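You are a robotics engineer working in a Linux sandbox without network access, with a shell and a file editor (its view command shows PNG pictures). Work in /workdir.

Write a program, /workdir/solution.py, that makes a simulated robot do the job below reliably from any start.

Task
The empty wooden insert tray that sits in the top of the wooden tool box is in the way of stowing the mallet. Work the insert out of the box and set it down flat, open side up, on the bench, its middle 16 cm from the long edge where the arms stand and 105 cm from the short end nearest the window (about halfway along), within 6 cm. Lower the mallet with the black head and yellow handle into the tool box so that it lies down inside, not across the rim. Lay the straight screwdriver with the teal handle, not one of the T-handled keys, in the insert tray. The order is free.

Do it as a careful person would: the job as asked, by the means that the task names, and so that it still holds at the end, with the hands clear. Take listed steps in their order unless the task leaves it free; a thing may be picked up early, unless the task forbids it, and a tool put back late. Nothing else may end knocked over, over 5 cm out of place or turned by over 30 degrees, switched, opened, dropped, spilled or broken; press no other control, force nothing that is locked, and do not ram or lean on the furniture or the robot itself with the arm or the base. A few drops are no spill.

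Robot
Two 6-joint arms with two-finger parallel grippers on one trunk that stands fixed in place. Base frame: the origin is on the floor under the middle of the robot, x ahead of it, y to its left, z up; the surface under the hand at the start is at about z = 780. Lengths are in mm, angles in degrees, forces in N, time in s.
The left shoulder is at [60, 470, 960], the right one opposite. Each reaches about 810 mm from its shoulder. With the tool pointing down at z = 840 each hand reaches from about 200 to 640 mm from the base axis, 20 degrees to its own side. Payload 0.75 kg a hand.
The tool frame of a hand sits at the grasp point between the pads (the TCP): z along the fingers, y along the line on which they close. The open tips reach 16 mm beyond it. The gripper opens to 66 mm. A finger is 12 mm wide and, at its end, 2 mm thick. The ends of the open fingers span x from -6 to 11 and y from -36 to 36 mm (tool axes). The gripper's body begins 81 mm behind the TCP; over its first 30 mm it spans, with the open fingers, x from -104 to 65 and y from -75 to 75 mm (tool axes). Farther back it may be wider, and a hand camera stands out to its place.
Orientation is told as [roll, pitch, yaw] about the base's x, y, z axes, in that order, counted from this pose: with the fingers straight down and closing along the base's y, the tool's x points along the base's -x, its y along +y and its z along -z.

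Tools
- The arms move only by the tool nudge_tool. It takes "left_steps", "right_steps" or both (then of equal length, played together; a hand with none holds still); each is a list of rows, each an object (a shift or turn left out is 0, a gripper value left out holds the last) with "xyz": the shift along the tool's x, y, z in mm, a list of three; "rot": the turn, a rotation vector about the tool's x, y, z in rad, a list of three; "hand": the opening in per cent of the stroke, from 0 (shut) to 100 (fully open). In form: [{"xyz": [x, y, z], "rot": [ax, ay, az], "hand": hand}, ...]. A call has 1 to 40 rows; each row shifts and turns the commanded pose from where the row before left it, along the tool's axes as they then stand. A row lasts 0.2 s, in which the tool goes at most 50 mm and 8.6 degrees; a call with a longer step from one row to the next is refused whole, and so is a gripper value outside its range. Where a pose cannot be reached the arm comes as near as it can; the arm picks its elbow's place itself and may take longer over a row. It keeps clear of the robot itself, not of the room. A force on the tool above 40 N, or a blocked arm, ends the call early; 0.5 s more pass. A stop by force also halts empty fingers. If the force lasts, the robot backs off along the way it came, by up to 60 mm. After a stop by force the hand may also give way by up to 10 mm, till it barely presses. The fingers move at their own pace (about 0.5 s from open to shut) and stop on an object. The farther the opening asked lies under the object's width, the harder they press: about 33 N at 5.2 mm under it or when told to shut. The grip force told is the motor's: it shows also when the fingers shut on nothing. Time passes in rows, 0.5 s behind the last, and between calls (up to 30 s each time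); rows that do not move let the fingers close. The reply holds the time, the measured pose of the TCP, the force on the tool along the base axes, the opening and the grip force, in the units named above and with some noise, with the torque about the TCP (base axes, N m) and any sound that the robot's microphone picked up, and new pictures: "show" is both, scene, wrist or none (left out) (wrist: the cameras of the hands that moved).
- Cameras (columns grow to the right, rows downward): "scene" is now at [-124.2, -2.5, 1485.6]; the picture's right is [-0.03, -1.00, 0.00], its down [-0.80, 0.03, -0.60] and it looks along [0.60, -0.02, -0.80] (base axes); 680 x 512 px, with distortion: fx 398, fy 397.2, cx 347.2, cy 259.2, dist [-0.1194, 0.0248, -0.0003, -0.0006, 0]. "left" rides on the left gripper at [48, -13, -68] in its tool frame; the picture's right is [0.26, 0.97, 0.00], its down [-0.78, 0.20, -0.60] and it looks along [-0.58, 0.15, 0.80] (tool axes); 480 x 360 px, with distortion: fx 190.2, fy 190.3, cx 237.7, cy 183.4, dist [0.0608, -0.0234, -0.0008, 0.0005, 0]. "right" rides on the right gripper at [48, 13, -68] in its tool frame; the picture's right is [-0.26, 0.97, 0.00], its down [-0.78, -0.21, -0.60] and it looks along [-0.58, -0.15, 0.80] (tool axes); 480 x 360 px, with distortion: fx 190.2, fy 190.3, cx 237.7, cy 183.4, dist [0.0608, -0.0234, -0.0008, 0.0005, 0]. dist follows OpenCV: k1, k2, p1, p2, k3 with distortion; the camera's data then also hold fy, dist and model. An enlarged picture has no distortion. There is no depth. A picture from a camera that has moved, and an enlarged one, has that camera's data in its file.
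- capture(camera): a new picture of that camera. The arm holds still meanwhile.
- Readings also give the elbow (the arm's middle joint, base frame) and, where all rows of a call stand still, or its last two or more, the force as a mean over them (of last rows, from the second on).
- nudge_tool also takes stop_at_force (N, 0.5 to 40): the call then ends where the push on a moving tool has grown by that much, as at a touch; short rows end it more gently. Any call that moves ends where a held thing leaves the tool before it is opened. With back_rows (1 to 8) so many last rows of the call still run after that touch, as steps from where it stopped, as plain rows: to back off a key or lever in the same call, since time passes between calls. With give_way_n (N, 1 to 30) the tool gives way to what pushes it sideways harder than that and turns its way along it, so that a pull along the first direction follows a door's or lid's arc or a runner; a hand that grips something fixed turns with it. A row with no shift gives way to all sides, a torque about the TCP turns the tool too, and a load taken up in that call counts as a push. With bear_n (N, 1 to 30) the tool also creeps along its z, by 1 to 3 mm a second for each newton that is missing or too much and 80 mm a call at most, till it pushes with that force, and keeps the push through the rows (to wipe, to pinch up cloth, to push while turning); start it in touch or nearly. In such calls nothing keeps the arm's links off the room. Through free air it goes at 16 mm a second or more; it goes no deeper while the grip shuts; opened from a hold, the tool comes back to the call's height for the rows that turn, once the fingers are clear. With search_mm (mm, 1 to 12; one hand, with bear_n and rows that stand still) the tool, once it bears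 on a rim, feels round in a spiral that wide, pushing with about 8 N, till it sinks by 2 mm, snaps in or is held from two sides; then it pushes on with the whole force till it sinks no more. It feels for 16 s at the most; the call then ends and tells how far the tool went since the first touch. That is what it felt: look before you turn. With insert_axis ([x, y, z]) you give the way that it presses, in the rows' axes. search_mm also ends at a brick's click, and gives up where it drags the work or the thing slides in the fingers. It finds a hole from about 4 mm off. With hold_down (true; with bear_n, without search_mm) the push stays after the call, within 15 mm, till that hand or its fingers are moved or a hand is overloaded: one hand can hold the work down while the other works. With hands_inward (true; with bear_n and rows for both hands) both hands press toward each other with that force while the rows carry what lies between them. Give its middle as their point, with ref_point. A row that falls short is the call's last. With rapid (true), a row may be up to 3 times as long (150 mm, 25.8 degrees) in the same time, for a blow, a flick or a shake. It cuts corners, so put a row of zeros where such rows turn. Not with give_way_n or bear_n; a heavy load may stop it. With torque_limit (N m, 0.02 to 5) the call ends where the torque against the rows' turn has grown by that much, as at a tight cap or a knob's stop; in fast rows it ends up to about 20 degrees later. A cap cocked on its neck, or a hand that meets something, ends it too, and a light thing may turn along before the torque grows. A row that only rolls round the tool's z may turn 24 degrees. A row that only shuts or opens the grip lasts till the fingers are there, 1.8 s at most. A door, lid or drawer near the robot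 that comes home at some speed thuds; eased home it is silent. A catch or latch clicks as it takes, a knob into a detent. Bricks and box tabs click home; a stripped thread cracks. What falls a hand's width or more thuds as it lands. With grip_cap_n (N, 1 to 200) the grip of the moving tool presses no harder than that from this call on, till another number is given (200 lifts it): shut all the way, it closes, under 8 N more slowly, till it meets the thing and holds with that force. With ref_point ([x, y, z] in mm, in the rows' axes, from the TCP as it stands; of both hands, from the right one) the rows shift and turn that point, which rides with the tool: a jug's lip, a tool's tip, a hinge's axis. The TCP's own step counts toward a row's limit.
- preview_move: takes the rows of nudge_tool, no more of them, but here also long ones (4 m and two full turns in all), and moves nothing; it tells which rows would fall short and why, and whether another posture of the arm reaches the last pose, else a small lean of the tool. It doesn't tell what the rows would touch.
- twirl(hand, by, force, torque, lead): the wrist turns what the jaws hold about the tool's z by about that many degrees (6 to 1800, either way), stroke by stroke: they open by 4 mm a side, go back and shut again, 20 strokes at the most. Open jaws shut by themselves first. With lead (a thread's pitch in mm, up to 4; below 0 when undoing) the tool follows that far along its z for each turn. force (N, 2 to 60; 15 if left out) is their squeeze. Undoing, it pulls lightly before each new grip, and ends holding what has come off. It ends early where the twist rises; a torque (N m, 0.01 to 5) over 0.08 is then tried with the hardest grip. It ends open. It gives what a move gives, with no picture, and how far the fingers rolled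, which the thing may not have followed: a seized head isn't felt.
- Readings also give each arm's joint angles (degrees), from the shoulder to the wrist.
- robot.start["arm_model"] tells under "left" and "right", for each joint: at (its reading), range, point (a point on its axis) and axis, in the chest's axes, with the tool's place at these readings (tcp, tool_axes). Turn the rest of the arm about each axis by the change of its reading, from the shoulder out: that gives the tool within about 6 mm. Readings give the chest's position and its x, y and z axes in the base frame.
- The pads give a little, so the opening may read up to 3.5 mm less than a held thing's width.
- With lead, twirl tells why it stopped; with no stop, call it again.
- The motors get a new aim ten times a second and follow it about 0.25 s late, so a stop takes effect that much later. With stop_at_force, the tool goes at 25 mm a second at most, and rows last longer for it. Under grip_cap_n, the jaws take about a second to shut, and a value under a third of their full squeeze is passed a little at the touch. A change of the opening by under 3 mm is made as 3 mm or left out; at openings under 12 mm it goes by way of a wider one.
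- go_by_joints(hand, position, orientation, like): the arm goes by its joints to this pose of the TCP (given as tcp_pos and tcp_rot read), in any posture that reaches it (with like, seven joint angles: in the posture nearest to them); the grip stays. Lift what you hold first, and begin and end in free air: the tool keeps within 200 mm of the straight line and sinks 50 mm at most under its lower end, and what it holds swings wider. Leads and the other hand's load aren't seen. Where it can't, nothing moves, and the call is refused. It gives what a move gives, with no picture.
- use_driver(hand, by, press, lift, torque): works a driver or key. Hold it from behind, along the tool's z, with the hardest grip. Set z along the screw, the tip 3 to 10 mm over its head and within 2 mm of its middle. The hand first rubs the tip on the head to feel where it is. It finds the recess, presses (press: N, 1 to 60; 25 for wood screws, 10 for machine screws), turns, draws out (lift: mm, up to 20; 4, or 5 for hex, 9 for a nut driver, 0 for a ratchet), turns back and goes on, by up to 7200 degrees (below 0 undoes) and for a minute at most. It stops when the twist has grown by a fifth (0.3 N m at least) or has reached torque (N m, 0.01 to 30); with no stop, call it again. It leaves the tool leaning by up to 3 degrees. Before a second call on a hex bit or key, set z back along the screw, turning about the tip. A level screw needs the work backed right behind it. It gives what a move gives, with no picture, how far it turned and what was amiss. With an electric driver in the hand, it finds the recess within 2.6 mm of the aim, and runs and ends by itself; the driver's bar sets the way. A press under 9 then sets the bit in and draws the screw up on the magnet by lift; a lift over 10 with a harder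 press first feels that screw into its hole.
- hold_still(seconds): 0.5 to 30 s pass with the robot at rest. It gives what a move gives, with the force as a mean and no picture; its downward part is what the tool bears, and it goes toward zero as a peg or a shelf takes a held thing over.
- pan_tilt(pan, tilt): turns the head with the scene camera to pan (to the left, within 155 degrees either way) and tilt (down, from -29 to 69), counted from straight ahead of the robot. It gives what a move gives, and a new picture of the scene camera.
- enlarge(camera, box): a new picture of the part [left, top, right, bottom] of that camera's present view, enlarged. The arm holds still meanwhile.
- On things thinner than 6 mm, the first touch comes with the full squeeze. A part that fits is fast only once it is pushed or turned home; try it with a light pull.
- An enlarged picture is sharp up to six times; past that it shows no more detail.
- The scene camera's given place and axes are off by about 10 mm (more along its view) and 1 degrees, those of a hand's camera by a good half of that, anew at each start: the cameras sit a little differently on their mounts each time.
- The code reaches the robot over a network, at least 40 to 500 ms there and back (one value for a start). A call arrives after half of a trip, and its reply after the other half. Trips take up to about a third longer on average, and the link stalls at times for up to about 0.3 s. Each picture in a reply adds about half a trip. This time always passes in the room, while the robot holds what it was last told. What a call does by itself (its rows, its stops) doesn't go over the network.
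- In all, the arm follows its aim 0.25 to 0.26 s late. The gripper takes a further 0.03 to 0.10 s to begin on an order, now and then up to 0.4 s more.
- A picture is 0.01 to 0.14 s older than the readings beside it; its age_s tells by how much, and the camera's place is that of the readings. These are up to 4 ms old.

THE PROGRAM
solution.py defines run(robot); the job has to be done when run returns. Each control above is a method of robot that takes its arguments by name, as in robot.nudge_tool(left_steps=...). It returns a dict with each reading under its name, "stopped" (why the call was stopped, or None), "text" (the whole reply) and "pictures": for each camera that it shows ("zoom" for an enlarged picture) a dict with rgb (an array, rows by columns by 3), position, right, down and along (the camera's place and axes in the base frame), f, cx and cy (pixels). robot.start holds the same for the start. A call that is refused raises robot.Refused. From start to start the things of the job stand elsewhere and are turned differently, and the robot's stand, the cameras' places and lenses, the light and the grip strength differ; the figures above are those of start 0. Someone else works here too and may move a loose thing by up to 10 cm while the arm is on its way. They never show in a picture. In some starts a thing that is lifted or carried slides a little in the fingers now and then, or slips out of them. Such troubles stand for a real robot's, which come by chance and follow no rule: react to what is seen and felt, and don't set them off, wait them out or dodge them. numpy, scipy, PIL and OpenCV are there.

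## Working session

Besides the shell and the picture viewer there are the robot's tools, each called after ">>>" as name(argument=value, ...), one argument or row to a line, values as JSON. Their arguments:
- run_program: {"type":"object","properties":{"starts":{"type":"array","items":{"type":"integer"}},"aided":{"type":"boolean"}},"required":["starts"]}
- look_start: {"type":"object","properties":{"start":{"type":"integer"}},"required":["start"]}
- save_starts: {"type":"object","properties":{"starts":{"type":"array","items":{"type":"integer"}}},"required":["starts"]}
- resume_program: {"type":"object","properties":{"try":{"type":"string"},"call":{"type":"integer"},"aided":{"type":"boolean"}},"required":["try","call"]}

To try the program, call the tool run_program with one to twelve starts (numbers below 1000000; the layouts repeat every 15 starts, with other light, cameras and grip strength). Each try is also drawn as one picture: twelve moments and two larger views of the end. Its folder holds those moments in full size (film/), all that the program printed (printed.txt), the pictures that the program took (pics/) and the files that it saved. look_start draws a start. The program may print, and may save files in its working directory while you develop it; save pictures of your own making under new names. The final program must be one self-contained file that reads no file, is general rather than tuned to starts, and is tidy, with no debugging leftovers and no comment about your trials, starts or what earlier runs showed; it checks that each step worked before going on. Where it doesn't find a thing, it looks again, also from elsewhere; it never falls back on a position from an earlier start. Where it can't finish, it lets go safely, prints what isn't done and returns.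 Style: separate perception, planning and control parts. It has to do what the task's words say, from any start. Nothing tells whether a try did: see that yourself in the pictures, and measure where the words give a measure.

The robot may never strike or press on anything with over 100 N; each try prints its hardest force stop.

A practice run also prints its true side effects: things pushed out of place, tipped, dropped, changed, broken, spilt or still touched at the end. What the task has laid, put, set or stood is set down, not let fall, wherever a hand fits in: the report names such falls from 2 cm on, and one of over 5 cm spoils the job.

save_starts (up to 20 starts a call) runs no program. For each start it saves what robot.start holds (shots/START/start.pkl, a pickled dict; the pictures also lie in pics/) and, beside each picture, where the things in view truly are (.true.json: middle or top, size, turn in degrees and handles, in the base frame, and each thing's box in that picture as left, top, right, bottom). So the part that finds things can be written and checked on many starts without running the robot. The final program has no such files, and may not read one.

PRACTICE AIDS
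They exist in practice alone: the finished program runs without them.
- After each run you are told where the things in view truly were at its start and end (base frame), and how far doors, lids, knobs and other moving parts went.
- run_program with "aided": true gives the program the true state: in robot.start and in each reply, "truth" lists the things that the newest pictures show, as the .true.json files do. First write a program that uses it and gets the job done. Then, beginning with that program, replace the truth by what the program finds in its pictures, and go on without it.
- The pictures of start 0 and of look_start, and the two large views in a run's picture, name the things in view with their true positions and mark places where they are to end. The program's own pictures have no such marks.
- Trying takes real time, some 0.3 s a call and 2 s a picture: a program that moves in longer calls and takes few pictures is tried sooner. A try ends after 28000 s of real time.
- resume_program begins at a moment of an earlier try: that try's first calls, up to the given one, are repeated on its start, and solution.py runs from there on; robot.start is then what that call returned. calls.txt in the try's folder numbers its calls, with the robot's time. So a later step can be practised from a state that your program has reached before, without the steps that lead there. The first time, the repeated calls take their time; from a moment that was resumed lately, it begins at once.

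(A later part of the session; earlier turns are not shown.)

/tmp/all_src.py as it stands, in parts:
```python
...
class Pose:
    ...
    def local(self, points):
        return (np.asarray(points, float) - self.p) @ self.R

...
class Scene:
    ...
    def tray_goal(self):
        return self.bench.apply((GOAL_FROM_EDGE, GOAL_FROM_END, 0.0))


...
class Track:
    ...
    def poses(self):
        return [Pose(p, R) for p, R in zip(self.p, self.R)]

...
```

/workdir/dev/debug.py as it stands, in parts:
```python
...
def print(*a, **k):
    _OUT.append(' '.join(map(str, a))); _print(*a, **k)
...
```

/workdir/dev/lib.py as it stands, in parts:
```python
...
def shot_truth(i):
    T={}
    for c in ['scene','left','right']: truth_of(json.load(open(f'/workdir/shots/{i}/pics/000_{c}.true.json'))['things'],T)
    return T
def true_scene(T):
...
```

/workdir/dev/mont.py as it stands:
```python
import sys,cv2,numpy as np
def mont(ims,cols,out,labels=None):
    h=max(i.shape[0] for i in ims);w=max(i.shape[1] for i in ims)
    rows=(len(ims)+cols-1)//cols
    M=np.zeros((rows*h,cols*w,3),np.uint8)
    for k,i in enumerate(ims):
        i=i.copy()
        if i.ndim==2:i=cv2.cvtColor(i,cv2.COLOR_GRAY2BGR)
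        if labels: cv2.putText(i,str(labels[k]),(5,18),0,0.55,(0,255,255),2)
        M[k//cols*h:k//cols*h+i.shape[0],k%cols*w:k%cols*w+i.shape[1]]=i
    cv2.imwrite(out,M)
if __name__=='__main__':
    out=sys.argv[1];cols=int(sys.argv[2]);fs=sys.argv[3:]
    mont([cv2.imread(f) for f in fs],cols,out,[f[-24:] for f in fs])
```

```bash
cd /workdir; cat src/70_control.py; cat dev/build.sh; cat dev/debug.py; cat dev/brief.py
```

```text
# ----------------------------------------------------------------------------
# Control
# ----------------------------------------------------------------------------

class Setback(Exception):
    """A step did not work out."""


class Link:
    """The robot, with the last reply that held readings."""

    def __init__(self, robot):
        self.robot, self.reply = robot, robot.start

    def call(self, control, **arguments):
        try:
            reply = getattr(self.robot, control)(**arguments)
        except self.robot.Refused as refusal:
            raise Setback(f"{control} was refused: {refusal}") from refusal
        if "left_tcp_pos" in reply:
            self.reply = reply
        return reply


SHOULDER_PLAY, ELBOW_PLAY = 0.0018, 0.55  # degrees that friction holds back: per mm of reach, and in all
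REVERSAL = 0.2


def against_friction(model, track, drive):
    """Aims that draw the tool along a track of read poses: shoulder and elbow lead by what their friction holds back.

    The drive tells, from -1 to 1, which way these two joints were last driven; the one at the end is returned too.
    """
    angles = model.joints(track.p, track.R)[0][:, 1:3]
    aims = []
    for pose, change in zip(track.poses(), np.diff(angles, axis=0, prepend=angles[:1])):
        drive = np.clip(drive + change / REVERSAL, -1, 1)
        reach = np.linalg.norm((pose.p - model.shoulder)[:2])
        aims.append(model.swung(pose, drive[0] * SHOULDER_PLAY * reach, drive[1] * ELBOW_PLAY))
    return aims, drive


class Arm:
    """Moves one arm to true tool poses. Its soft joints trail the aim, so the aim keeps the lead that it has."""

    MAX_ROWS = 40
    BRISK, CAREFUL, FEELING = (36.0, 8.0), (20.0, 6.0), (5.0, 1.5)
    TOUCH, BEARING, PROBE, MOST_LEAD = 12.0, 4.0, 8.0, 80.0

    def __init__(self, link, model):
        self.link, self.model, self.side = link, model, model.side
        self.aim, self.drive = self.read, np.zeros(2)

    @property
    def read(self):
        return read_pose(self.link.reply, self.side)

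    @property
    def tool(self):
        return self.model.tool(self.link.reply)

    @property
    def opening(self):
        return self.model.opening(self.link.reply)

    def nudge(self, rows, **options):
        return self.link.call("nudge_tool", **{self.side + "_steps": rows}, **options)

    def pause(self, show):
        """Holds still for a moment; returns the readings and the pictures asked for."""
        return self.nudge([{}], show=show)

    def set_jaws(self, opening):
        self.nudge([{"hand": float(np.clip(100 * opening / STROKE, 0, 100))}, {}])

    def follow(self, aims, **options):
        """Leads the aim through poses a row apart; returns why the robot stopped on the way, or None."""
        for first in range(0, len(aims), self.MAX_ROWS):
            part = aims[first:first + self.MAX_ROWS]
            steps = [(a.inverse() @ b).six() for a, b in zip([self.aim] + part, part)]
            rows = [{"xyz": step[:3].tolist(), "rot": np.radians(step[3:]).tolist()} for step in steps]
            stopped = self.nudge(rows, **options)["stopped"]
            if stopped:
                self.aim, self.drive = self.read, np.zeros(2)
                return stopped
            self.aim = part[-1]
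        return None

    def steer(self, poses, pace, **options):
        """Moves the tool through the poses; returns why the robot stopped on the way, or None."""
        start = self.read
        track = Track([start] + [Pose(*self.model.as_read(pose.p, pose.R)) for pose in poses], *pace)
        aims, self.drive = against_friction(self.model, track, self.drive)
        lead = Pose(self.aim.p - aims[0].p, self.aim.R @ aims[0].R.T) if self.aim.gap(start)[0] < self.MOST_LEAD else Pose()
        aims = Track([self.aim] + [aim.led(lead) for aim in aims[1:]], 1.25 * pace[0], 1.05 * pace[1]).poses()
        return self.follow(aims[1:], **options)

    def move(self, poses, pace=CAREFUL, within=None):
        """Moves through free air and, if asked, corrects till the tool is within so many mm of the last pose."""
        for _ in range(4):
            stopped = self.steer(poses, pace)
            if stopped:
                raise Setback(f"the {self.side} arm stopped: {stopped}")
            distance, angle = self.tool.gap(poses[-1])
            if distance < (within or 40.0) and angle < (within or 40.0) / 2:
                return
            poses = poses[-1:]
        if distance > 20:
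            raise Setback(f"the {self.side} arm did not get where it should")

    def feel(self, target, beyond=0.0):
        """Goes straight to a pose, and on by beyond, till something bears; returns how far it stayed short.

        Friction in the joints can feel like a touch, so only what also stops short, unguarded steps counts.
        The push of these steps is taken back afterwards.
        """
        way, stalls, eased = unit(target.p - self.tool.p), 0, self.aim

        def short():
            return (target.p - self.tool.p) @ way

        for _ in range(10):
            before = short()
            if before < 3.0 or stalls == 2:
                break
            self.steer([self.tool.toward(target, min(1.0, self.PROBE / before))], self.FEELING)
            stalls = stalls + 1 if before - short() < 2.0 else 0
            if not stalls:
                self.steer([target.shifted(beyond * way)], self.FEELING, stop_at_force=self.TOUCH)
                eased = self.aim
        shortfall = short()
        if stalls:
            self.follow(Track([self.aim, eased], *self.CAREFUL).poses()[1:])
        return shortfall

    def touch_down(self):
        """Creeps straight down till the tool bears lightly on what is just below it."""
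        before = self.read
        self.nudge([{}] * 6, bear_n=self.BEARING, insert_axis=(self.aim.R.T @ -UP).tolist())
        self.aim = self.aim.shifted(self.read.p - before.p)


cd /workdir; if [ "$1" = final ]; then cat src/*.py > solution.py; else cat src/*.py dev/debug.py > solution.py; fi; python -c "import solution"


# ---- development only
import pickle, time as _time, functools, traceback
np.set_printoptions(precision=1, suppress=True, linewidth=200)
_LOG = []
_OUT = []
_print = print
def print(*a, **k):
    _OUT.append(' '.join(map(str, a))); _print(*a, **k)
_TRUTH = {}
def _desc(tool):
    z = tool.R[:, 2]
    return f"{tool.p} x{heading(tool.R[:,0]):.0f} t{np.degrees(np.arccos(np.clip(-z[2],-1,1))):.0f}>{heading(-z):.0f}"
def _true(name):
    t = _TRUTH.get({'box': 'wooden tool box', 'tray': 'tool tray', 'mallet': 'rubber mallet', 'screwdriver': 'teal screwdriver'}[name])
    if not t: return None
    c = np.array(t['centre'], float)
    if name == 'box': return c - (7, 0, 89), t['yaw'] + 90, t['tilt']
    if name == 'tray': return c - (0, 0, 14), t['yaw'] + 90, t['tilt']
    if name == 'mallet': return c + direction(t['yaw']) * 130.5, t['yaw'] + 180, t['tilt']
    return c - direction(t['yaw']) * 42.5, t['yaw'], t['tilt']
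def _err(name, pose):
    t = _true(name)
    if t is not None and name == 'mallet':
        c = np.array(_TRUTH['rubber mallet']['centre'], float)
        return f" ERRmid {pose.apply((130.5, 0, 0)) - c + (0, 0, 6.8)} {wrap(pose.yaw - t[1]):.1f} truetilt {t[2]}"
    return '' if t is None else f" ERR {pose.p - t[0]} {wrap(pose.yaw - t[1]):.1f} truetilt {t[2]}"
def _wrap(cls, name, after):
    f = getattr(cls, name)
    @functools.wraps(f)
    def g(self, *a, **k):
        t0 = _time.process_time(); r = f(self, *a, **k); dt = _time.process_time() - t0
        m = after(self, r, *a, **k)
        if m: _OUT.append(' '.join((f"[{len(_LOG)}] {m}" + (f" ({dt:.0f}s)" if dt > 2 else '')).split()))
        return r
    setattr(cls, name, g)
def _call(self, r, control, **k):
    _LOG.append((control, k, r))
    for t in r.get('truth', []) or []:
        if 'centre' in t: _TRUTH[t['name']] = t
    if r.get('stopped'): return 'STOP ' + r['stopped'][:110].replace('stopped in ', '').replace('the force on the tool ', '').replace('by as much as was asked; the commanded pose now', '')
_wrap(Link, 'call', _call)
def _armstate(a, t): 
    return f"{a.side[0]} {_desc(t)} off {a.tool.p - t.p} {a.tool.gap(t)[1]:.1f} lead {a.aim.p - a.read.p} F {np.round(a.link.reply[a.side + '_force'])} w {a.opening}"
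_wrap(Arm, 'move', lambda s, r, poses, *a, **k: f"move{len(poses)} " + _armstate(s, poses[-1]))
_wrap(Arm, 'feel', lambda s, r, t, *a, **k: f"feel {r:.1f} " + _armstate(s, t))
_wrap(Arm, 'set_jaws', lambda s, r, o: f"jaws {o} -> {s.opening} F {np.round(s.link.reply[s.side + '_force'])} grip {s.link.reply[s.side + '_grasp_force']} dz {s.model.offset[2]:.1f}" if o == 0 else None)
_wrap(Observer, 'locate', lambda s, r, name, v, *a: f"locate {name} {r} " + (f"{s.scene.poses[name].p} {s.scene.poses[name].yaw:.1f}" + _err(name, s.scene.poses[name]) if name in s.scene.poses else '') if name != 'box' or not r or len(_LOG) < 18 else None)
_wrap(Observer, 'locate_by_hand', lambda s, r, name, side, reply: f"byhand {name} {r} {s.models[side].offset} {Pose(R=s.models[side].twist).six()[3:]} " + (f"{s.scene.poses[name].p} {s.scene.poses[name].yaw:.1f}" + _err(name, s.scene.poses[name]) if name in s.scene.poses else '') if name == 'mallet' else None)
_wrap(Observer, 'calibrate_hand', lambda s, r, side, *a, **k: f"hand {side[0]} {s.models[side].offset} {Pose(R=s.models[side].twist).six()[3:]}" if r else None)
_wrap(Observer, 'calibrate', lambda s, r, *a: f"calibrate {r} {s.head_error.six()}")
_wrap(Observer, 'held_tray', lambda s, r, v, tool, held: f"held tray {(held.inverse() @ r).six()} tilt {(tool @ r).tilt:.1f}" + _err('tray', tool @ r))
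_wrap(Observer, 'held_tool', lambda s, r, name, v, tool, held: f"held {name} {r[0].inverse().p} d {(held.inverse() @ r[0]).six()[3:]} hand {(tool.inverse() @ r[1]).six()} tilt {(r[1] @ r[0]).tilt:.1f}" + _err(name, r[1] @ r[0]))
_wrap(Arm, 'touch_down', lambda s, r: f"touch {s.tool.p} F {np.round(s.link.reply[s.side + '_force'])}")
_wrap(Planner, 'best_pick', lambda s, r, name, picks, *a, **k: f"pick {s.model.side[0]} {name}_{'pull' if picks.__name__ == 'picks' else 'pick'} {r[1]:.2f} {_desc(r[0].tool)}" if r[0] else None)
_wrap(Planner, 'viewpoint', lambda s, r, *a: f"viewpoint {s.model.side[0]} {r[1]:.0f}")
_wrap(Job, 'survey', lambda s, r: f"bench {s.scene.bench} goal {s.scene.tray_goal}")
_VIEWS = []
def _snap(self, name):
    f = getattr(Observer, name)
    def g(self, thing, views, *a):
        _VIEWS.append((len(_LOG), name, thing, [dict(rgb=v.rgb, pose=(v.pose.p, v.pose.R), focal=v.focal, centre=v.centre, dist=v.dist, screens=[(b.low, b.high, b.frame.p, b.frame.R) for b in v.screens]) for v in views],
                       {k: (p.p, p.R) for k, p in self.scene.poses.items()}, [(x.p, x.R) if isinstance(x, Pose) else [(b.low, b.high, b.frame.p, b.frame.R) for b in x] for x in a], {k: _true(k) for k in SHAPES}))
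        return f(self, thing, views, *a)
    setattr(Observer, name, g)
_snap(None, 'locate'); _snap(None, 'held_tool')
_fit_mallet = Observer.fit_mallet
def _fm(self, views, held, sigma, pivot=None):
    if pivot: _VIEWS.append((len(_LOG), 'locate', 'mallet', [dict(rgb=v.rgb, pose=(v.pose.p, v.pose.R), focal=v.focal, centre=v.centre, dist=v.dist, screens=[(b.low, b.high, b.frame.p, b.frame.R) for b in v.screens]) for v in views], {k: (p.p, p.R) for k, p in self.scene.poses.items()}, [], {k: _true(k) for k in SHAPES}))
    return _fit_mallet(self, views, held, sigma, pivot)
Observer.fit_mallet = _fm
_run = run
def run(robot):
    _LOG.clear(); _OUT.clear(); _VIEWS.clear(); _TRUTH.clear()
    try: _run(robot)
    except Exception: traceback.print_exc(file=__import__('sys').stdout)
    finally:
        pickle.dump(dict(start=robot.start, log=_LOG, views=_VIEWS), open('log.pkl', 'wb')); open('dbg.txt', 'w').write('\n'.join(_OUT) + '\n')
import re,sys,glob
def nums(s): return [float(x) for x in re.findall(r'-?\d+\.?\d*',s)]
for pat in sys.argv[1:]:
  for d in sorted(glob.glob(f'/workdir/runs/{pat}*')):
    out=[]
    for l in open(d+'/dbg.txt'):
        l=l.strip();m=re.match(r'\[(\d+)\] (\w+)',l)
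        if not m:
            if l!='Done.': out.append('\n   !! '+l[:110])
            continue
        n,k=m.groups();g=lambda key:nums(l.split(key)[1].split(']')[0])
        if k=='pick': out.append(f"\n  {n} {l.split()[2]} {l.split()[3]} {l.split()[4]} {re.search(r't[0-9]+',l.split(']')[-1]).group(0)}")
        elif k=='feel': out.append(f"f{float(l.split()[2]):.0f}")
        elif k=='STOP': out.append('!40N' if 'limit' in l else '!left' if 'left the' in l else 's' if 'changed' in l else '!'+l[:60])
        elif k=='jaws': out.append('w'+l.split()[4])
        elif k in('locate','byhand') and 'False' in l: out.append('no-'+l.split()[2][:3]+('H' if k=='byhand' else ''))
        elif k=='viewpoint' and ' l ' in l: out.append('VIEW')
        elif k=='held':
            if 'tray' in l: v=g('tray');out.append(f"h({max(map(abs,v[:3])):.0f},{max(map(abs,v[3:])):.0f}°)")
            else: out.append(f"h({' '.join('%.0f'%x for x in nums(l.split(']')[1]))};{max(map(abs,g(' d '))):.0f}°)")
        elif k.startswith('move'):
            o=g(' off ')
            if max(map(abs,o))>17: out.append(f"off{max(map(abs,o)):.0f}@{n}")
        if 'ERR' in l and 'False' not in l:
            e=nums(l.split('ERR')[1])
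            if max(map(abs,e[:3]))>17 : out.append(f"ERR{l.split()[2][:3]}@{n}{[round(x) for x in e[:3]]}".replace(' ',''))
    print(d.split('/')[-1],' '.join(out))
```

```bash
cd /workdir/dev; cat t56.py; timeout 500 python t56.py 2>&1 | tail -30; cat lib.py viewlog.py data.py sv.py ed.py
```

```text
from data import *
for run in sorted(glob.glob('runs/0[12][0-9]_start*')):
    try: L=pickle.load(open(run+'/log.pkl','rb'));log=L['log'];log[0][2]
    except Exception: continue
    for i,e in enumerate(log):
        r=e[-1]
        if r.get('stopped') and 'left the' in r['stopped']:
            h='left' if '(left' in r['stopped'] else 'right'
            j=max(k for k in range(i) if any(row.get('hand')==0 for row in log[k][1].get(h+'_steps',[])))
            p0=np.array(log[j][-1][h+'_tcp_pos'])
            print(run[5:],i+1,'w',log[j][-1][h+'_gripper_width'],r['stopped'][11:17],[(round(x[-1]['time']-log[j][-1]['time'],1),(x[-1][h+'_tcp_pos']-p0).round().tolist()) for x in log[j+1:i+1] if 'time' in x[-1]])
import glob,pickle,sys,json
sys.path.insert(0,'/workdir/dev')
from mont import mont
_src=''.join(open(f).read() for f in sorted(glob.glob('/workdir/src/*.py')))
open('/tmp/all_src.py','w').write(_src)
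exec(compile(_src,'/tmp/all_src.py','exec'))
np.set_printoptions(precision=1,suppress=True,linewidth=200)
BOX_PIECES,TRAY_PIECES=BOX.pieces,TRAY.pieces
def bgr(a): return np.ascontiguousarray(a[...,::-1])
def draw(view,sets,scale=1,gain=1.0):
    im=cv2.resize(bgr(np.clip(view.rgb*gain,0,255).astype(np.uint8)),None,fx=scale,fy=scale,interpolation=cv2.INTER_CUBIC)
    for pts,col in sets:
        for u,v in (view.project(np.reshape(pts,(-1,3)))+0.5)*scale-0.5:
            if abs(u)<5000 and abs(v)<5000: cv2.circle(im,(int(round(u)),int(round(v))),0 if scale<2 else 1,col,-1)
    return im
def truth_of(things,T=None):
    T={} if T is None else T
    for t in things:
        if 'centre' in t or t['name']=='stone workbench':T[t['name']]=t
    return T
def shot_truth(i):
    T={}
    for c in ['scene','left','right']: truth_of(json.load(open(f'/workdir/shots/{i}/pics/000_{c}.true.json'))['things'],T)
    return T
def true_scene(T):
    s=Scene();b=T['wooden tool box'];t=T['tool tray']
    s.poses['box']=Pose.flat(*b['centre'][:2],780,b['yaw']+90)@Pose((-7,0,0));s.poses['tray']=Pose.flat(*t['centre'][:2],t['centre'][2]-14,t['yaw']+90)
    if 'rubber mallet' in T:
        m=T['rubber mallet'];c=np.array(m['centre'])+direction(m['yaw'])*130.5;s.poses['mallet']=lying_mallet(c[0],c[1],m['yaw']+180,m['foot_top_z'][0])
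    if 'teal screwdriver' in T:
        m=T['teal screwdriver'];c=np.array(m['centre'])-direction(m['yaw'])*42.5;s.poses['screwdriver']=lying_driver(c[0],c[1],m['yaw'],m['foot_top_z'][0])
    w=T['stone workbench']['top'];s.bench=Pose.flat(w[0]-610,w[1]-1060,780,0)
    return s
def desc(tool):
    z=tool.R[:,2];return f"{tool.p} xyaw {heading(tool.R[:,0]):.0f} tilt {np.degrees(np.arccos(-z[2])):.0f} to {heading(-z):.0f}"
def observer(start,scene=None): return Observer({h:ArmModel(start,h) for h in SIDES},scene or Scene())
def raw_view(rep,start,c): return observer(start).view(rep,c)
def true_view(rep,start,c,s):
    v=raw_view(rep,start,c);org=read_pose(rep,c) if c!='scene' else v.pose;rel=org.inverse()@v.pose
    pieces=np.concatenate([s.poses['box'].apply(BOX_PIECES),s.poses['tray'].apply(TRAY_PIECES)])
    vis=visible_pieces(v,pieces,Pose(),placed(BOX_BLOCKS,s.poses['box'])+placed(TRAY_BLOCKS,s.poses['tray']))
    if len(vis)<15: return None
    x,sc,cov=fit_edges([(v,lambda x:(org@Pose.small(x)@rel).local(vis))],[8,8,8,3,3,3] if c!='scene' else [10,10,20,1,1,1],400)
    v.pose=org@Pose.small(x)@rel;v.x=x
    return v if sc>.55 else None
from lib import *
def load_view(d):
    v=View(dict(rgb=d['rgb'],f=d['focal'][0],fy=d['focal'][1],cx=d['centre'][0],cy=d['centre'][1],dist=d['dist']),Pose(*d['pose']))
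    v.screens=[Block(a,b,Pose(p,R)) for a,b,p,R in d['screens']];return v
def load_scene(P):
    s=Scene();s.poses={k:Pose(*p) for k,p in P.items()};return s
def entries(run):
    L=pickle.load(open(f'/workdir/runs/{run}/log.pkl','rb'));return L,L['views']
from viewlog import *
def true_pose(name,T):
    t=T.get(name)
    if t is None: return None
    if name=='mallet': return Pose((t[0][0],t[0][1],t[0][2]),turn(UP,t[1])@turn([0,1,0],3))
    return Pose.flat(*t[0],t[1])
def cases(kind,name,runs='runs/0[1-9][0-9]_start*'):
    for run in sorted(glob.glob(runs)):
        try: L,V=entries(run[5:])
        except Exception: continue
        for e in V:
            if len(e)==7 and e[1]==kind and e[2]==name: yield run[5:],L,e
# usage: sv.py run call[:viewindex] ...   draws logged views with the estimate (red) and the truth (green)
from viewlog import *
def outline_pts(name,pose):
    if name in('box','tray'): return pose.apply(BOX_PIECES if name=='box' else TRAY_PIECES).reshape(-1,3)
    f=MALLET_FINDER if name=='mallet' else DRIVER_FINDER
    return pose.apply(np.concatenate([f.whole.centres]+([np.outer(np.linspace(35,120,9),(1,0,0))] if name!='mallet' else [])))
if __name__=='__main__':
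    ims=[];run=None
    for a in sys.argv[1:]:
        if 'start' in a: run=a;L,V=entries(run);continue
        n,_,k=a.partition(':');e=[e for e in V if e[0]==int(n) and e[2]!='box'] or [e for e in V if e[0]==int(n)]
        e=e[-1];v=load_view(e[3][int(k or -1)]);s=load_scene(e[4]);sets=[]
        if e[2] in s.poses: sets.append((outline_pts(e[2],s.poses[e[2]]),(0,0,255)))
        im=draw(v,sets,1);im=cv2.resize(im,(480,360));cv2.putText(im,f'{run[4:]} {a} {e[1]} {e[2]}',(4,14),0,.45,(255,0,255),1);ims.append(im)
    while len(ims)%3: ims.append(ims[0]*0)
    cv2.imwrite('view/a.png',np.vstack([np.hstack(ims[i:i+3]) for i in range(0,len(ims),3)]))
def sub(path,a,b):
    path='/workdir/src/'+path;s=open(path).read();assert s.count(a)==1,(path,s.count(a),a);open(path,'w').write(s.replace(a,b))
def between(path,a,b,new):
    path='/workdir/src/'+path;s=open(path).read();i=s.index(a);j=s.index(b,i) if b else len(s);open(path,'w').write(s[:i]+new+s[j:])
```

```bash
cd /workdir; sed -n 1,75p runs/023_start127/dbg.txt | cut -c1-200; ls runs/023_start127 runs/023_start127/film
```

```text
[1] move1 l [ 300.1 520.1 1150. ] x180 t0>-180 off [-0.3 0.6 -2.9] 1.3 lead [ 2.8 -0.1 3.8] F [-10. -2. -11.] w 65.9
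[6] move1 r [ 300.1 -519.9 1150. ] x180 t0>-180 off [-0.4 -1.2 -3. ] 1.0 lead [3.1 0.5 3.6] F [-10. 2. -10.] w 65.9
[11] hand l [-5.3 4.8 2.4] [ 3.5 3.3 -2.1]
[11] hand r [-3.2 7.4 1.5] [-1.3 1.4 3.3]
[11] hand l [-0.5 4.8 2.3] [ 3.7 3.4 -2. ]
[11] hand r [-4.5 3.2 1.6] [-1.3 1.5 3.3]
[11] calibrate True [ 2.3 -3.5 -11.2 -0.7 1.6 -1.2]
[12] bench [274.8, -721.3, 780.0] [0.0, 0.0, -0.7] goal [447. 326.7 780. ] (5s)
[13] locate box True [433.9 -25.2 780. ] -0.9 ERR [-6.1 -5.2 0. ] -0.9 truetilt 0
[13] locate tray True [434.5 63.4 928. ] -0.8 ERR [-5.5 -5.6 0. ] -0.8 truetilt 0
[14] locate mallet True [ 426.8 -322.8 809.6] 2.2 ERRmid [-13. -7.8 0.6] -0.8 truetilt 0
[15] locate screwdriver True [612.9 298.2 789. ] 67.1 ERR [ -7.2 -11.4 0. ] -0.9 truetilt 0
[15] pick r tray_pull 0.26 [401.3 -31.1 949.6] x-1 t35>179
[17] move1 r [369.7 -30.7 994.7] x-1 t35>179 off [-0.9 2.7 -1.9] 1.6 lead [-0.3 3. -3.5] F [ -9. -19. -4.] w 65.9
[18] hand r [-7.5 2. 0.8] [-1.5 2.6 3.2]
[18] locate tray True [434.7 63.7 928. ] -0.7 ERR [-5.3 -5.3 0. ] -0.7 truetilt 0
[21] move1 r [381. -30.7 979.1] x-1 t35>179 off [ 0.1 -0.6 -1. ] 0.3 lead [ 0.9 -2.8 13.8] F [10. 21. 1.] w 40.0
[23] feel 1.4 r [401.7 -30.9 949.6] x-1 t35>179 off [0.9 1. 2.4] 0.5 lead [ 2.7 2.1 -1.1] F [-11. -19. -2.] w 40.0
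[24] touch [406.1 -25.5 949.6] F [ 1. 5. 10.]
[25] jaws 0 -> 5.7 F [ 3. 6. 14.] grip 32.5 dz 0.8
[27] feel 2.5 r [407. -87.5 951.9] x-1 t36>-179 off [-2.9 2.4 -1.8] 0.4 lead [ 5.2 -3.3 12.2] F [ 9. 20. 5.] w 5.7
[29] move1 r [371.8 -85.9 994.6] x-1 t36>-179 off [ 2.9 -2.9 -8.3] 1.2 lead [ 2.5 6.3 27.1] F [ 1. 0. -9.] w 26.7
[30] move2 r [ 300.1 -519.9 1150. ] x180 t0>-180 off [-1.1 -1.6 0.4] 1.8 lead [ 5.5 6.1 16.4] F [-10. 3. -13.] w 26.7
[31] locate tray True [434. 12.3 928. ] -0.8 ERR [-6. -4.7 0. ] -0.8 truetilt 0
[32] locate mallet True [ 427.8 -323.7 808.4] 2.6 ERRmid [-12. -7.8 -0.7] -0.4 truetilt 0
[33] locate screwdriver True [612.9 298.2 789. ] 67.1 ERR [ -7.2 -11.3 0. ] -0.9 truetilt 0
[33] pick l tray_pick 0.63 [435.7 107.2 953.1] x179 t20>179
[35] move1 l [ 416.9 107.5 1004.7] x179 t20>179 off [-2.1 -1.2 -3.4] 1.8 lead [ 2.1 -3.8 0.4] F [-13. 15. -6.] w 65.9
[36] hand l [1.4 2.1 0.9] [ 4. 3.4 -2.3]
[36] locate tray True [434.2 12.4 928. ] -0.8 ERR [-5.8 -4.6 0. ] -0.8 truetilt 0
[39] move1 l [423.6 107.6 986.9] x179 t20>179 off [-0.9 0.3 -2.6] 0.4 lead [ 0.7 3.1 14.9] F [ 10. -14. 0.] w 40.0
[41] feel 2.3 l [435.9 107.4 953.1] x179 t20>179 off [-1.2 -1.2 2. ] 0.3 lead [ 1.8 3. -7.3] F [ 2. -3. 8.] w 40.0
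[42] touch [435. 106. 954.9] F [ 1. -3. 11.]
[43] jaws 0 -> 5.7 F [-4. 4. 6.] grip 32.8 dz -0.9
[45] move1 l [ 435.9 107.4 1011.1] x179 t20>179 off [-0. -1. 0.7] 0.5 lead [ 0.8 2.1 30.1] F [ -1. 0. -13.] w 5.7
[46] held tray [-0.1 -0.2 -0.8 0.7 0.8 0.2] tilt 1.5 ERR [-7.1 -3.9 1.3] -0.6 truetilt 1
[47] STOP row 5 (left hand): the held thing left the tool; the commanded pose is now the measured one
Going on with the tray: the left arm stopped: stopped in row 5 (left hand): the held thing left the tool; the commanded pose is now the measured one.
[49] move1 l [ 412.1 140.8 1043.8] x172 t21>170 off [ 0. 0. -0.1] 0.0 lead [ 0.8 -0.8 0.5] F [-6. 7. -6.] w 27.0
Trying again: the tray has slipped out.
[50] move1 l [ 300.1 520.1 1150. ] x180 t0>-180 off [-0.1 1.9 -0.3] 1.5 lead [ 2.3 -1.1 1.5] F [-10. -5. -13.] w 27.0
[51] locate tray False
[52] locate mallet True [ 428.3 -323.7 807.7] 2.2 ERRmid [-11.5 -8.6 -1.3] -0.8 truetilt 0
[53] locate screwdriver True [612.9 298.2 789. ] 67.1 ERR [ -7.2 -11.4 0. ] -0.9 truetilt 0
[53] viewpoint l 134
[53] viewpoint r 123
[55] move2 l [449. 81.2 980. ] x-87 t20>135 off [-1.4 -0.1 -5.1] 2.2 lead [ 1.3 -3.5 -3.6] F [-15. 14. -3.] w 65.9
[56] locate tray False
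[56] viewpoint l 28
[56] viewpoint r 28
[57] move2 l [ 300.1 520.1 1150. ] x180 t0>-180 off [-0.3 -0.7 2.1] 2.2 lead [-0.6 -0.8 8.1] F [ 2. 1. -11.] w 65.9
[59] move1 r [ 591.4 -327.5 980. ] x-27 t20>-165 off [-3. 0.5 -6.3] 1.4 lead [ 7.9 7.9 13.6] F [-20. -7. -4.] w 65.6
[60] hand r [-8.3 0.7 0.4] [-3.4 1.7 3.9]
[60] locate tray True [ 419.7 -126.8 780. ] -1.1 ERR [ -15.3 -184.8 -55. ] -1.1 truetilt 22
[61] move1 r [ 300.1 -519.9 1150. ] x180 t0>-180 off [ 2.9 -1.1 4.4] 1.4 lead [ 2.2 8.5 20.5] F [ 0. 0. -9.] w 65.6
[62] viewpoint l 84
[62] viewpoint r 122
[64] move1 r [449. -81. 980.] x87 t20>-135 off [-2.9 3.9 -0.2] 1.4 lead [7.6 6.8 8.3] F [-14. -15. -5.] w 65.6
[65] hand r [-8. 6.1 4.5] [-2.3 0.8 4.8]
[65] locate tray True [ 419.9 -126.8 780. ] -1.3 ERR [ -15.1 -184.8 -55. ] -1.3 truetilt 22
[65] viewpoint l 27
[65] viewpoint r 154
[67] move2 r [ 319.9 -319.9 980. ] x-150 t0>-180 off [-0.8 -0.8 1.2] 1.3 lead [ 2.9 2.7 13.4] F [12. 6. 3.] w 65.6
[68] hand r [-12.1 2. 2.6] [-2.1 0.6 3.3]
[68] byhand mallet True [-12.1 2. 1.9] [-2.4 1.4 3.3] [ 425.9 -324.4 809. ] 1.2 ERRmid [-13.8 -11.6 -0. ] -1.8 truetilt 0
[68] viewpoint l 190
[68] viewpoint r 29
[69] move1 r [ 300.1 -519.9 1150. ] x180 t0>-180 off [ 2.8 -0.4 -0.2] 1.6 lead [ 6. 4.7 15.3] F [-10. 3. -12.] w 65.6
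[71] move1 l [523.7 345.9 980. ] x103 t20>165 off [ 2.7 -0.2 -5.4] 1.9 lead [ 2.3 -2.7 -1.4] F [-14. 4. -3.] w 65.9
[72] hand l [-0.8 1.6 -1.7] [ 3.3 2.2 -4.6]
[72] locate screwdriver True [618.1 308.8 789. ] 66.6 ERR [-2. -0.8 0. ] -1.4 truetilt 0
[73] move1 l [ 300.1 520.1 1150. ] x180 t0>-180 off [ 1.5 -0.3 -3. ] 1.2 lead [-4.2 -0.8 9.4] F [-0. 0. -9.] w 65.9
[74] viewpoint l 84
[74] viewpoint r 122
[76] move1 r [449. -81. 980.] x87 t20>-135 off [-2.4 1.5 -4.9] 1.8 lead [ 6.5 7.6 10.5] F [-15. -15. -5.] w 65.6
runs/023_start127:
calls.txt
dbg.txt
film
film.png
log.pkl
pics
printed.txt
solution.py

runs/023_start127/film:
00_0s.png
01_15s.png
02_36s.png
03_48s.png
04_60s.png
05_83s.png
06_96s.png
07_121s.png
08_140s.png
09_160s.png
10_187s.png
11_207s.png
```

```bash
cd /workdir; PYTHONPATH=dev timeout 500 python dev/t56.py 2>&1 | tail -30; ls runs/023_start127/pics | head -50; for i in 0 1 2 3 4 5 6 7 8 9 10 11 12 13 14; do PYTHONPATH=dev python - <<EOF
from lib import *
s=true_scene(shot_truth($i)); b=s.poses['box']
print($i,'box',b.p[:2],round(b.yaw),'tray',b.local(s.poses['tray'].p)[1].round(),'goal',s.tray_goal[:2],b.local(s.tray_goal)[:2],'mallet',s.poses['mallet'].p[:2] if 'mallet' in s.poses else None,round(s.poses['mallet'].yaw) if 'mallet' in s.poses else None,'drv',s.poses['screwdriver'].p[:2] if 'screwdriver' in s.poses else None)
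EOF
done
```

```text
Traceback (most recent call last):
  File "/workdir/dev/t56.py", line 1, in <module>
    from data import *
  File "/workdir/dev/data.py", line 1, in <module>
    from viewlog import *
  File "/workdir/dev/viewlog.py", line 1, in <module>
    from lib import *
  File "/workdir/dev/lib.py", line 3, in <module>
    from mont import mont
  File "/workdir/dev/mont.py", line 1, in <module>
    import sys,cv2,numpy as np
ModuleNotFoundError: No module named 'cv2'
000_left.json
000_left.png
000_right.json
000_right.png
000_scene.json
000_scene.png
003_left.json
003_left.png
006_left.json
006_left.png
009_right.json
009_right.png
012_right.json
012_right.png
013_scene.json
013_scene.png
014_scene.json
014_scene.png
015_scene.json
015_scene.png
016_zoom.json
016_zoom.png
017_zoom.json
017_zoom.png
022_right.json
022_right.png
022_scene.json
022_scene.png
039_scene.json
039_scene.png
040_zoom.json
040_zoom.png
041_zoom.json
041_zoom.png
045_left.json
045_left.png
045_scene.json
045_scene.png
057_left.json
057_left.png
057_scene.json
057_scene.png
063_scene.json
063_scene.png
064_zoom.json
064_zoom.png
065_zoom.json
065_zoom.png
069_left.json
069_left.pngTraceback (most recent call last):
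  File "<stdin>", line 1, in <module>
  File "/workdir/dev/lib.py", line 3, in <module>
    from mont import mont
  File "/workdir/dev/mont.py", line 1, in <module>
    import sys,cv2,numpy as np
ModuleNotFoundError: No module named 'cv2'
Traceback (most recent call last):
  File "<stdin>", line 1, in <module>
  File "/workdir/dev/lib.py", line 3, in <module>
    from mont import mont
  File "/workdir/dev/mont.py", line 1, in <module>
    import sys,cv2,numpy as np
ModuleNotFoundError: No module named 'cv2'
Traceback (most recent call last):
  File "<stdin>", line 1, in <module>
  File "/workdir/dev/lib.py", line 3, in <module>
    from mont import mont
  File "/workdir/dev/mont.py", line 1, in <module>
    import sys,cv2,numpy as np
ModuleNotFoundError: No module named 'cv2'
Traceback (most recent call last):
  File "<stdin>", line 1, in <module>
  File "/workdir/dev/lib.py", line 3, in <module>
    from mont import mont
  File "/workdir/dev/mont.py", line 1, in <module>
    import sys,cv2,numpy as np
ModuleNotFoundError: No module named 'cv2'
Traceback (most recent call last):
  File "<stdin>", line 1, in <module>
  File "/workdir/dev/lib.py", line 3, in <module>
    from mont import mont
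  File "/workdir/dev/mont.py", line 1, in <module>
    import sys,cv2,numpy as np
ModuleNotFoundError: No module named 'cv2'
Traceback (most recent call last):
  File "<stdin>", line 1, in <module>
  File "/workdir/dev/lib.py", line 3, in <module>
    from mont import mont
  File "/workdir/dev/mont.py", line 1, in <module>
    import sys,cv2,numpy as np
ModuleNotFoundError: No module named 'cv2'
Traceback (most recent call last):
  File "<stdin>", line 1, in <module>
  File "/workdir/dev/lib.py", line 3, in <module>
    from mont import mont
  File "/workdir/dev/mont.py", line 1, in <module>
    import sys,cv2,numpy as np
ModuleNotFoundError: No module named 'cv2'
Traceback (most recent call last):
  File "<stdin>", line 1, in <module>
  File "/workdir/dev/lib.py", line 3, in <module>
    from mont import mont
  File "/workdir/dev/mont.py", line 1, in <module>
    import sys,cv2,numpy as np
ModuleNotFoundError: No module named 'cv2'
Traceback (most recent call last):
  File "<stdin>", line 1, in <module>
  File "/workdir/dev/lib.py", line 3, in <module>
    from mont import mont
  File "/workdir/dev/mont.py", line 1, in <module>
    import sys,cv2,numpy as np
ModuleNotFoundError: No module named 'cv2'
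Traceback (most recent call last):
  File "<stdin>", line 1, in <module>
  File "/workdir/dev/lib.py", line 3, in <module>
    from mont import mont
  File "/workdir/dev/mont.py", line 1, in <module>
    import sys,cv2,numpy as np
ModuleNotFoundError: No module named 'cv2'
Traceback (most recent call last):
  File "<stdin>", line 1, in <module>
  File "/workdir/dev/lib.py", line 3, in <module>
    from mont import mont
  File "/workdir/dev/mont.py", line 1, in <module>
    import sys,cv2,numpy as np
ModuleNotFoundError: No module named 'cv2'
Traceback (most recent call last):
  File "<stdin>", line 1, in <module>
  File "/workdir/dev/lib.py", line 3, in <module>
    from mont import mont
  File "/workdir/dev/mont.py", line 1, in <module>
    import sys,cv2,numpy as np
ModuleNotFoundError: No module named 'cv2'
Traceback (most recent call last):
  File "<stdin>", line 1, in <module>
  File "/workdir/dev/lib.py", line 3, in <module>
    from mont import mont
  File "/workdir/dev/mont.py", line 1, in <module>
    import sys,cv2,numpy as np
ModuleNotFoundError: No module named 'cv2'
Traceback (most recent call last):
  File "<stdin>", line 1, in <module>
  File "/workdir/dev/lib.py", line 3, in <module>
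    from mont import mont
  File "/workdir/dev/mont.py", line 1, in <module>
    import sys,cv2,numpy as np
ModuleNotFoundError: No module named 'cv2'
Traceback (most recent call last):
  File "<stdin>", line 1, in <module>
  File "/workdir/dev/lib.py", line 3, in <module>
    from mont import mont
  File "/workdir/dev/mont.py", line 1, in <module>
    import sys,cv2,numpy as np
ModuleNotFoundError: No module named 'cv2'
```

View /workdir/runs/023_start127/film/06_96s.png

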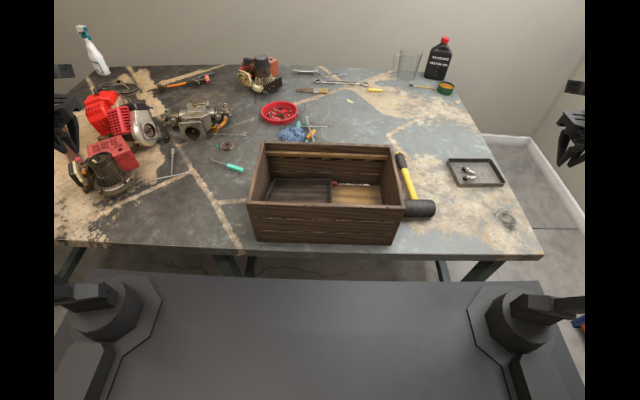

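```bash
cd /workdir; echo $PYTHONPATH; timeout 500 python dev/t56.py 2>&1 | tail -30; cat > dev/t57.py <<'EOF'
from lib import *
for i in range(15):
    T=shot_truth(i); s=true_scene(T); b=s.poses['box']
    print(i,'box',b.p[:2],round(b.yaw),'tray',b.local(s.poses['tray'].p)[1].round(),'goal',s.tray_goal[:2],b.local(s.tray_goal)[:2],'mallet',s.poses['mallet'].p[:2] if 'mallet' in s.poses else None,round(s.poses['mallet'].yaw) if 'mallet' in s.poses else None,'drv',s.poses['screwdriver'].p[:2] if 'screwdriver' in s.poses else None)
print([ (k,v.get('centre')) for k,v in T.items() if v.get('centre') and abs(v['centre'][0]-b.p[0])<130 and abs(v['centre'][1]-b.p[1])<200])
EOF
python dev/t57.py; python dev/sv.py 023_start127 51 56:1 60:1 65:1
```

```text
015_start47 42 w 5.8 row 4  [(2.5, [-3.0, 5.0, 58.0])]
015_start47 62 w 5.7 row 28 [(1.7, [2.0, 0.0, 48.0]), (2.8, [0.0, -0.0, 56.0]), (3.9, [0.0, -1.0, 57.0]), (14.1, [6.0, 311.0, -80.0])]
015_start47 80 w 21.4 row 7  [(1.7, [-1.0, -2.0, 33.0]), (2.8, [-1.0, -2.0, 34.0]), (8.0, [-90.0, -17.0, 102.0])]
016_start48 96 w 5.7 row 4  [(2.0, [3.0, -4.0, 55.0])]
016_start48 209 w 5.7 row 3  [(1.8, [3.0, -3.0, 59.0])]
017_start48 120 w 18.9 row 12 [(1.4, [-3.0, -2.0, 4.0]), (2.8, [3.0, -0.0, 69.0]), (3.6, [3.0, -0.0, 70.0]), (7.8, [-4.0, -21.0, 71.0])]
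019_start68 198 w 16.1 row 5  [(1.7, [6.0, -2.0, 32.0]), (2.8, [6.0, -2.0, 33.0]), (9.2, [-41.0, 5.0, 98.0])]
022_start120 128 w 16.0 row 1  [(1.5, [-2.0, -2.0, 31.0]), (2.6, [-2.0, -2.0, 33.0])]
022_start127 111 w 15.9 row 6  [(1.4, [-5.0, -0.0, 31.0]), (2.2, [-4.0, 0.0, 32.0]), (7.4, [-75.0, 15.0, 103.0])]
022_start133 44 w 5.6 row 4  [(2.2, [1.0, -3.0, 56.0])]
023_start125 49 w 5.5 row 5  [(1.4, [0.0, -1.0, 46.0]), (2.2, [1.0, -1.0, 47.0]), (7.5, [-6.0, 10.0, 104.0])]
023_start127 47 w 5.7 row 5  [(1.3, [1.0, -1.0, 43.0]), (2.0, [-1.0, -1.0, 58.0]), (2.8, [-1.0, -1.0, 59.0]), (8.3, [-25.0, 34.0, 90.0])]
0 box [340. -20.] 0 tray 89.0 goal [350. 330.] [ 10. 350.] mallet [ 602.6 -320.4] -160 drv [491.3 291.5]
1 box [390. -20.] 0 tray 89.0 goal [400. 330.] [ 10. 350.] mallet [ 611.  -358.9] 40 drv [588.7 246.5]
2 box [390.  30.] 0 tray 89.0 goal [400. 380.] [ 10. 350.] mallet [ 728.4 -305.6] 178 drv [688.6 306.2]
3 box [340. -20.] 0 tray 89.0 goal [350. 330.] [ 10. 350.] mallet [ 430.7 -307.8] 3 drv [578.7 249.4]
4 box [440.  30.] 0 tray 89.0 goal [450. 380.] [ 10. 350.] mallet [ 547.4 -283.9] -12 drv [652.  318.5]
5 box [333. -24.] 0 tray 89.0 goal [350. 330.] [ 17. 354.] mallet [ 702.6 -414.1] 168 drv [547.  338.5]
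6 box [390. -20.] 0 tray 89.0 goal [400. 330.] [ 10. 350.] mallet [ 642.1 -308.2] -165 drv [653.6 256.1]
7 box [440. -20.] 0 tray 89.0 goal [450. 330.] [ 10. 350.] mallet [ 439.7 -316.8] 3 drv [620.1 309.6]
8 box [390.  30.] 0 tray 89.0 goal [400. 380.] [ 10. 350.] mallet [ 576.5 -138.9] 7 drv [578.7 387.3]
9 box [390. -20.] 0 tray 89.0 goal [400. 330.] [ 10. 350.] mallet [ 489.5 -342.7] 10 drv [717.  263.5]
10 box [390. -20.] 0 tray 89.0 goal [400. 330.] [ 10. 350.] mallet [ 457.9 -290.7] -18 drv [722.3 229.7]
11 box [440.  30.] 0 tray 89.0 goal [450. 380.] [ 10. 350.] mallet [ 476.8 -360.1] 4 drv [668.7 266.1]
12 box [325.  -46.8] -2 tray 89.0 goal [350. 280.] [ 13.6 327.4] mallet [ 549.6 -346.4] -2 drv [611.6 235.9]
13 box [340. -20.] 0 tray 89.0 goal [350. 330.] [ 10. 350.] mallet [ 720.6 -391.6] 166 drv [561.2 378.5]
14 box [340. -20.] 0 tray 89.0 goal [350. 330.] [ 10. 350.] mallet [ 682.3 -323.8] 177 drv [595.8 284.3]
[('tool tray', [340.0, 69.0, 942.0]), ('wooden tool box', [347.0, -20.0, 869.0]), ('adjustable spanner', [259.0, -85.0, 798.0]), ('13 mm spanner', [394.0, 34.0, 794.0]), ('long red screwdriver', [435.0, -78.0, 800.0])]
```

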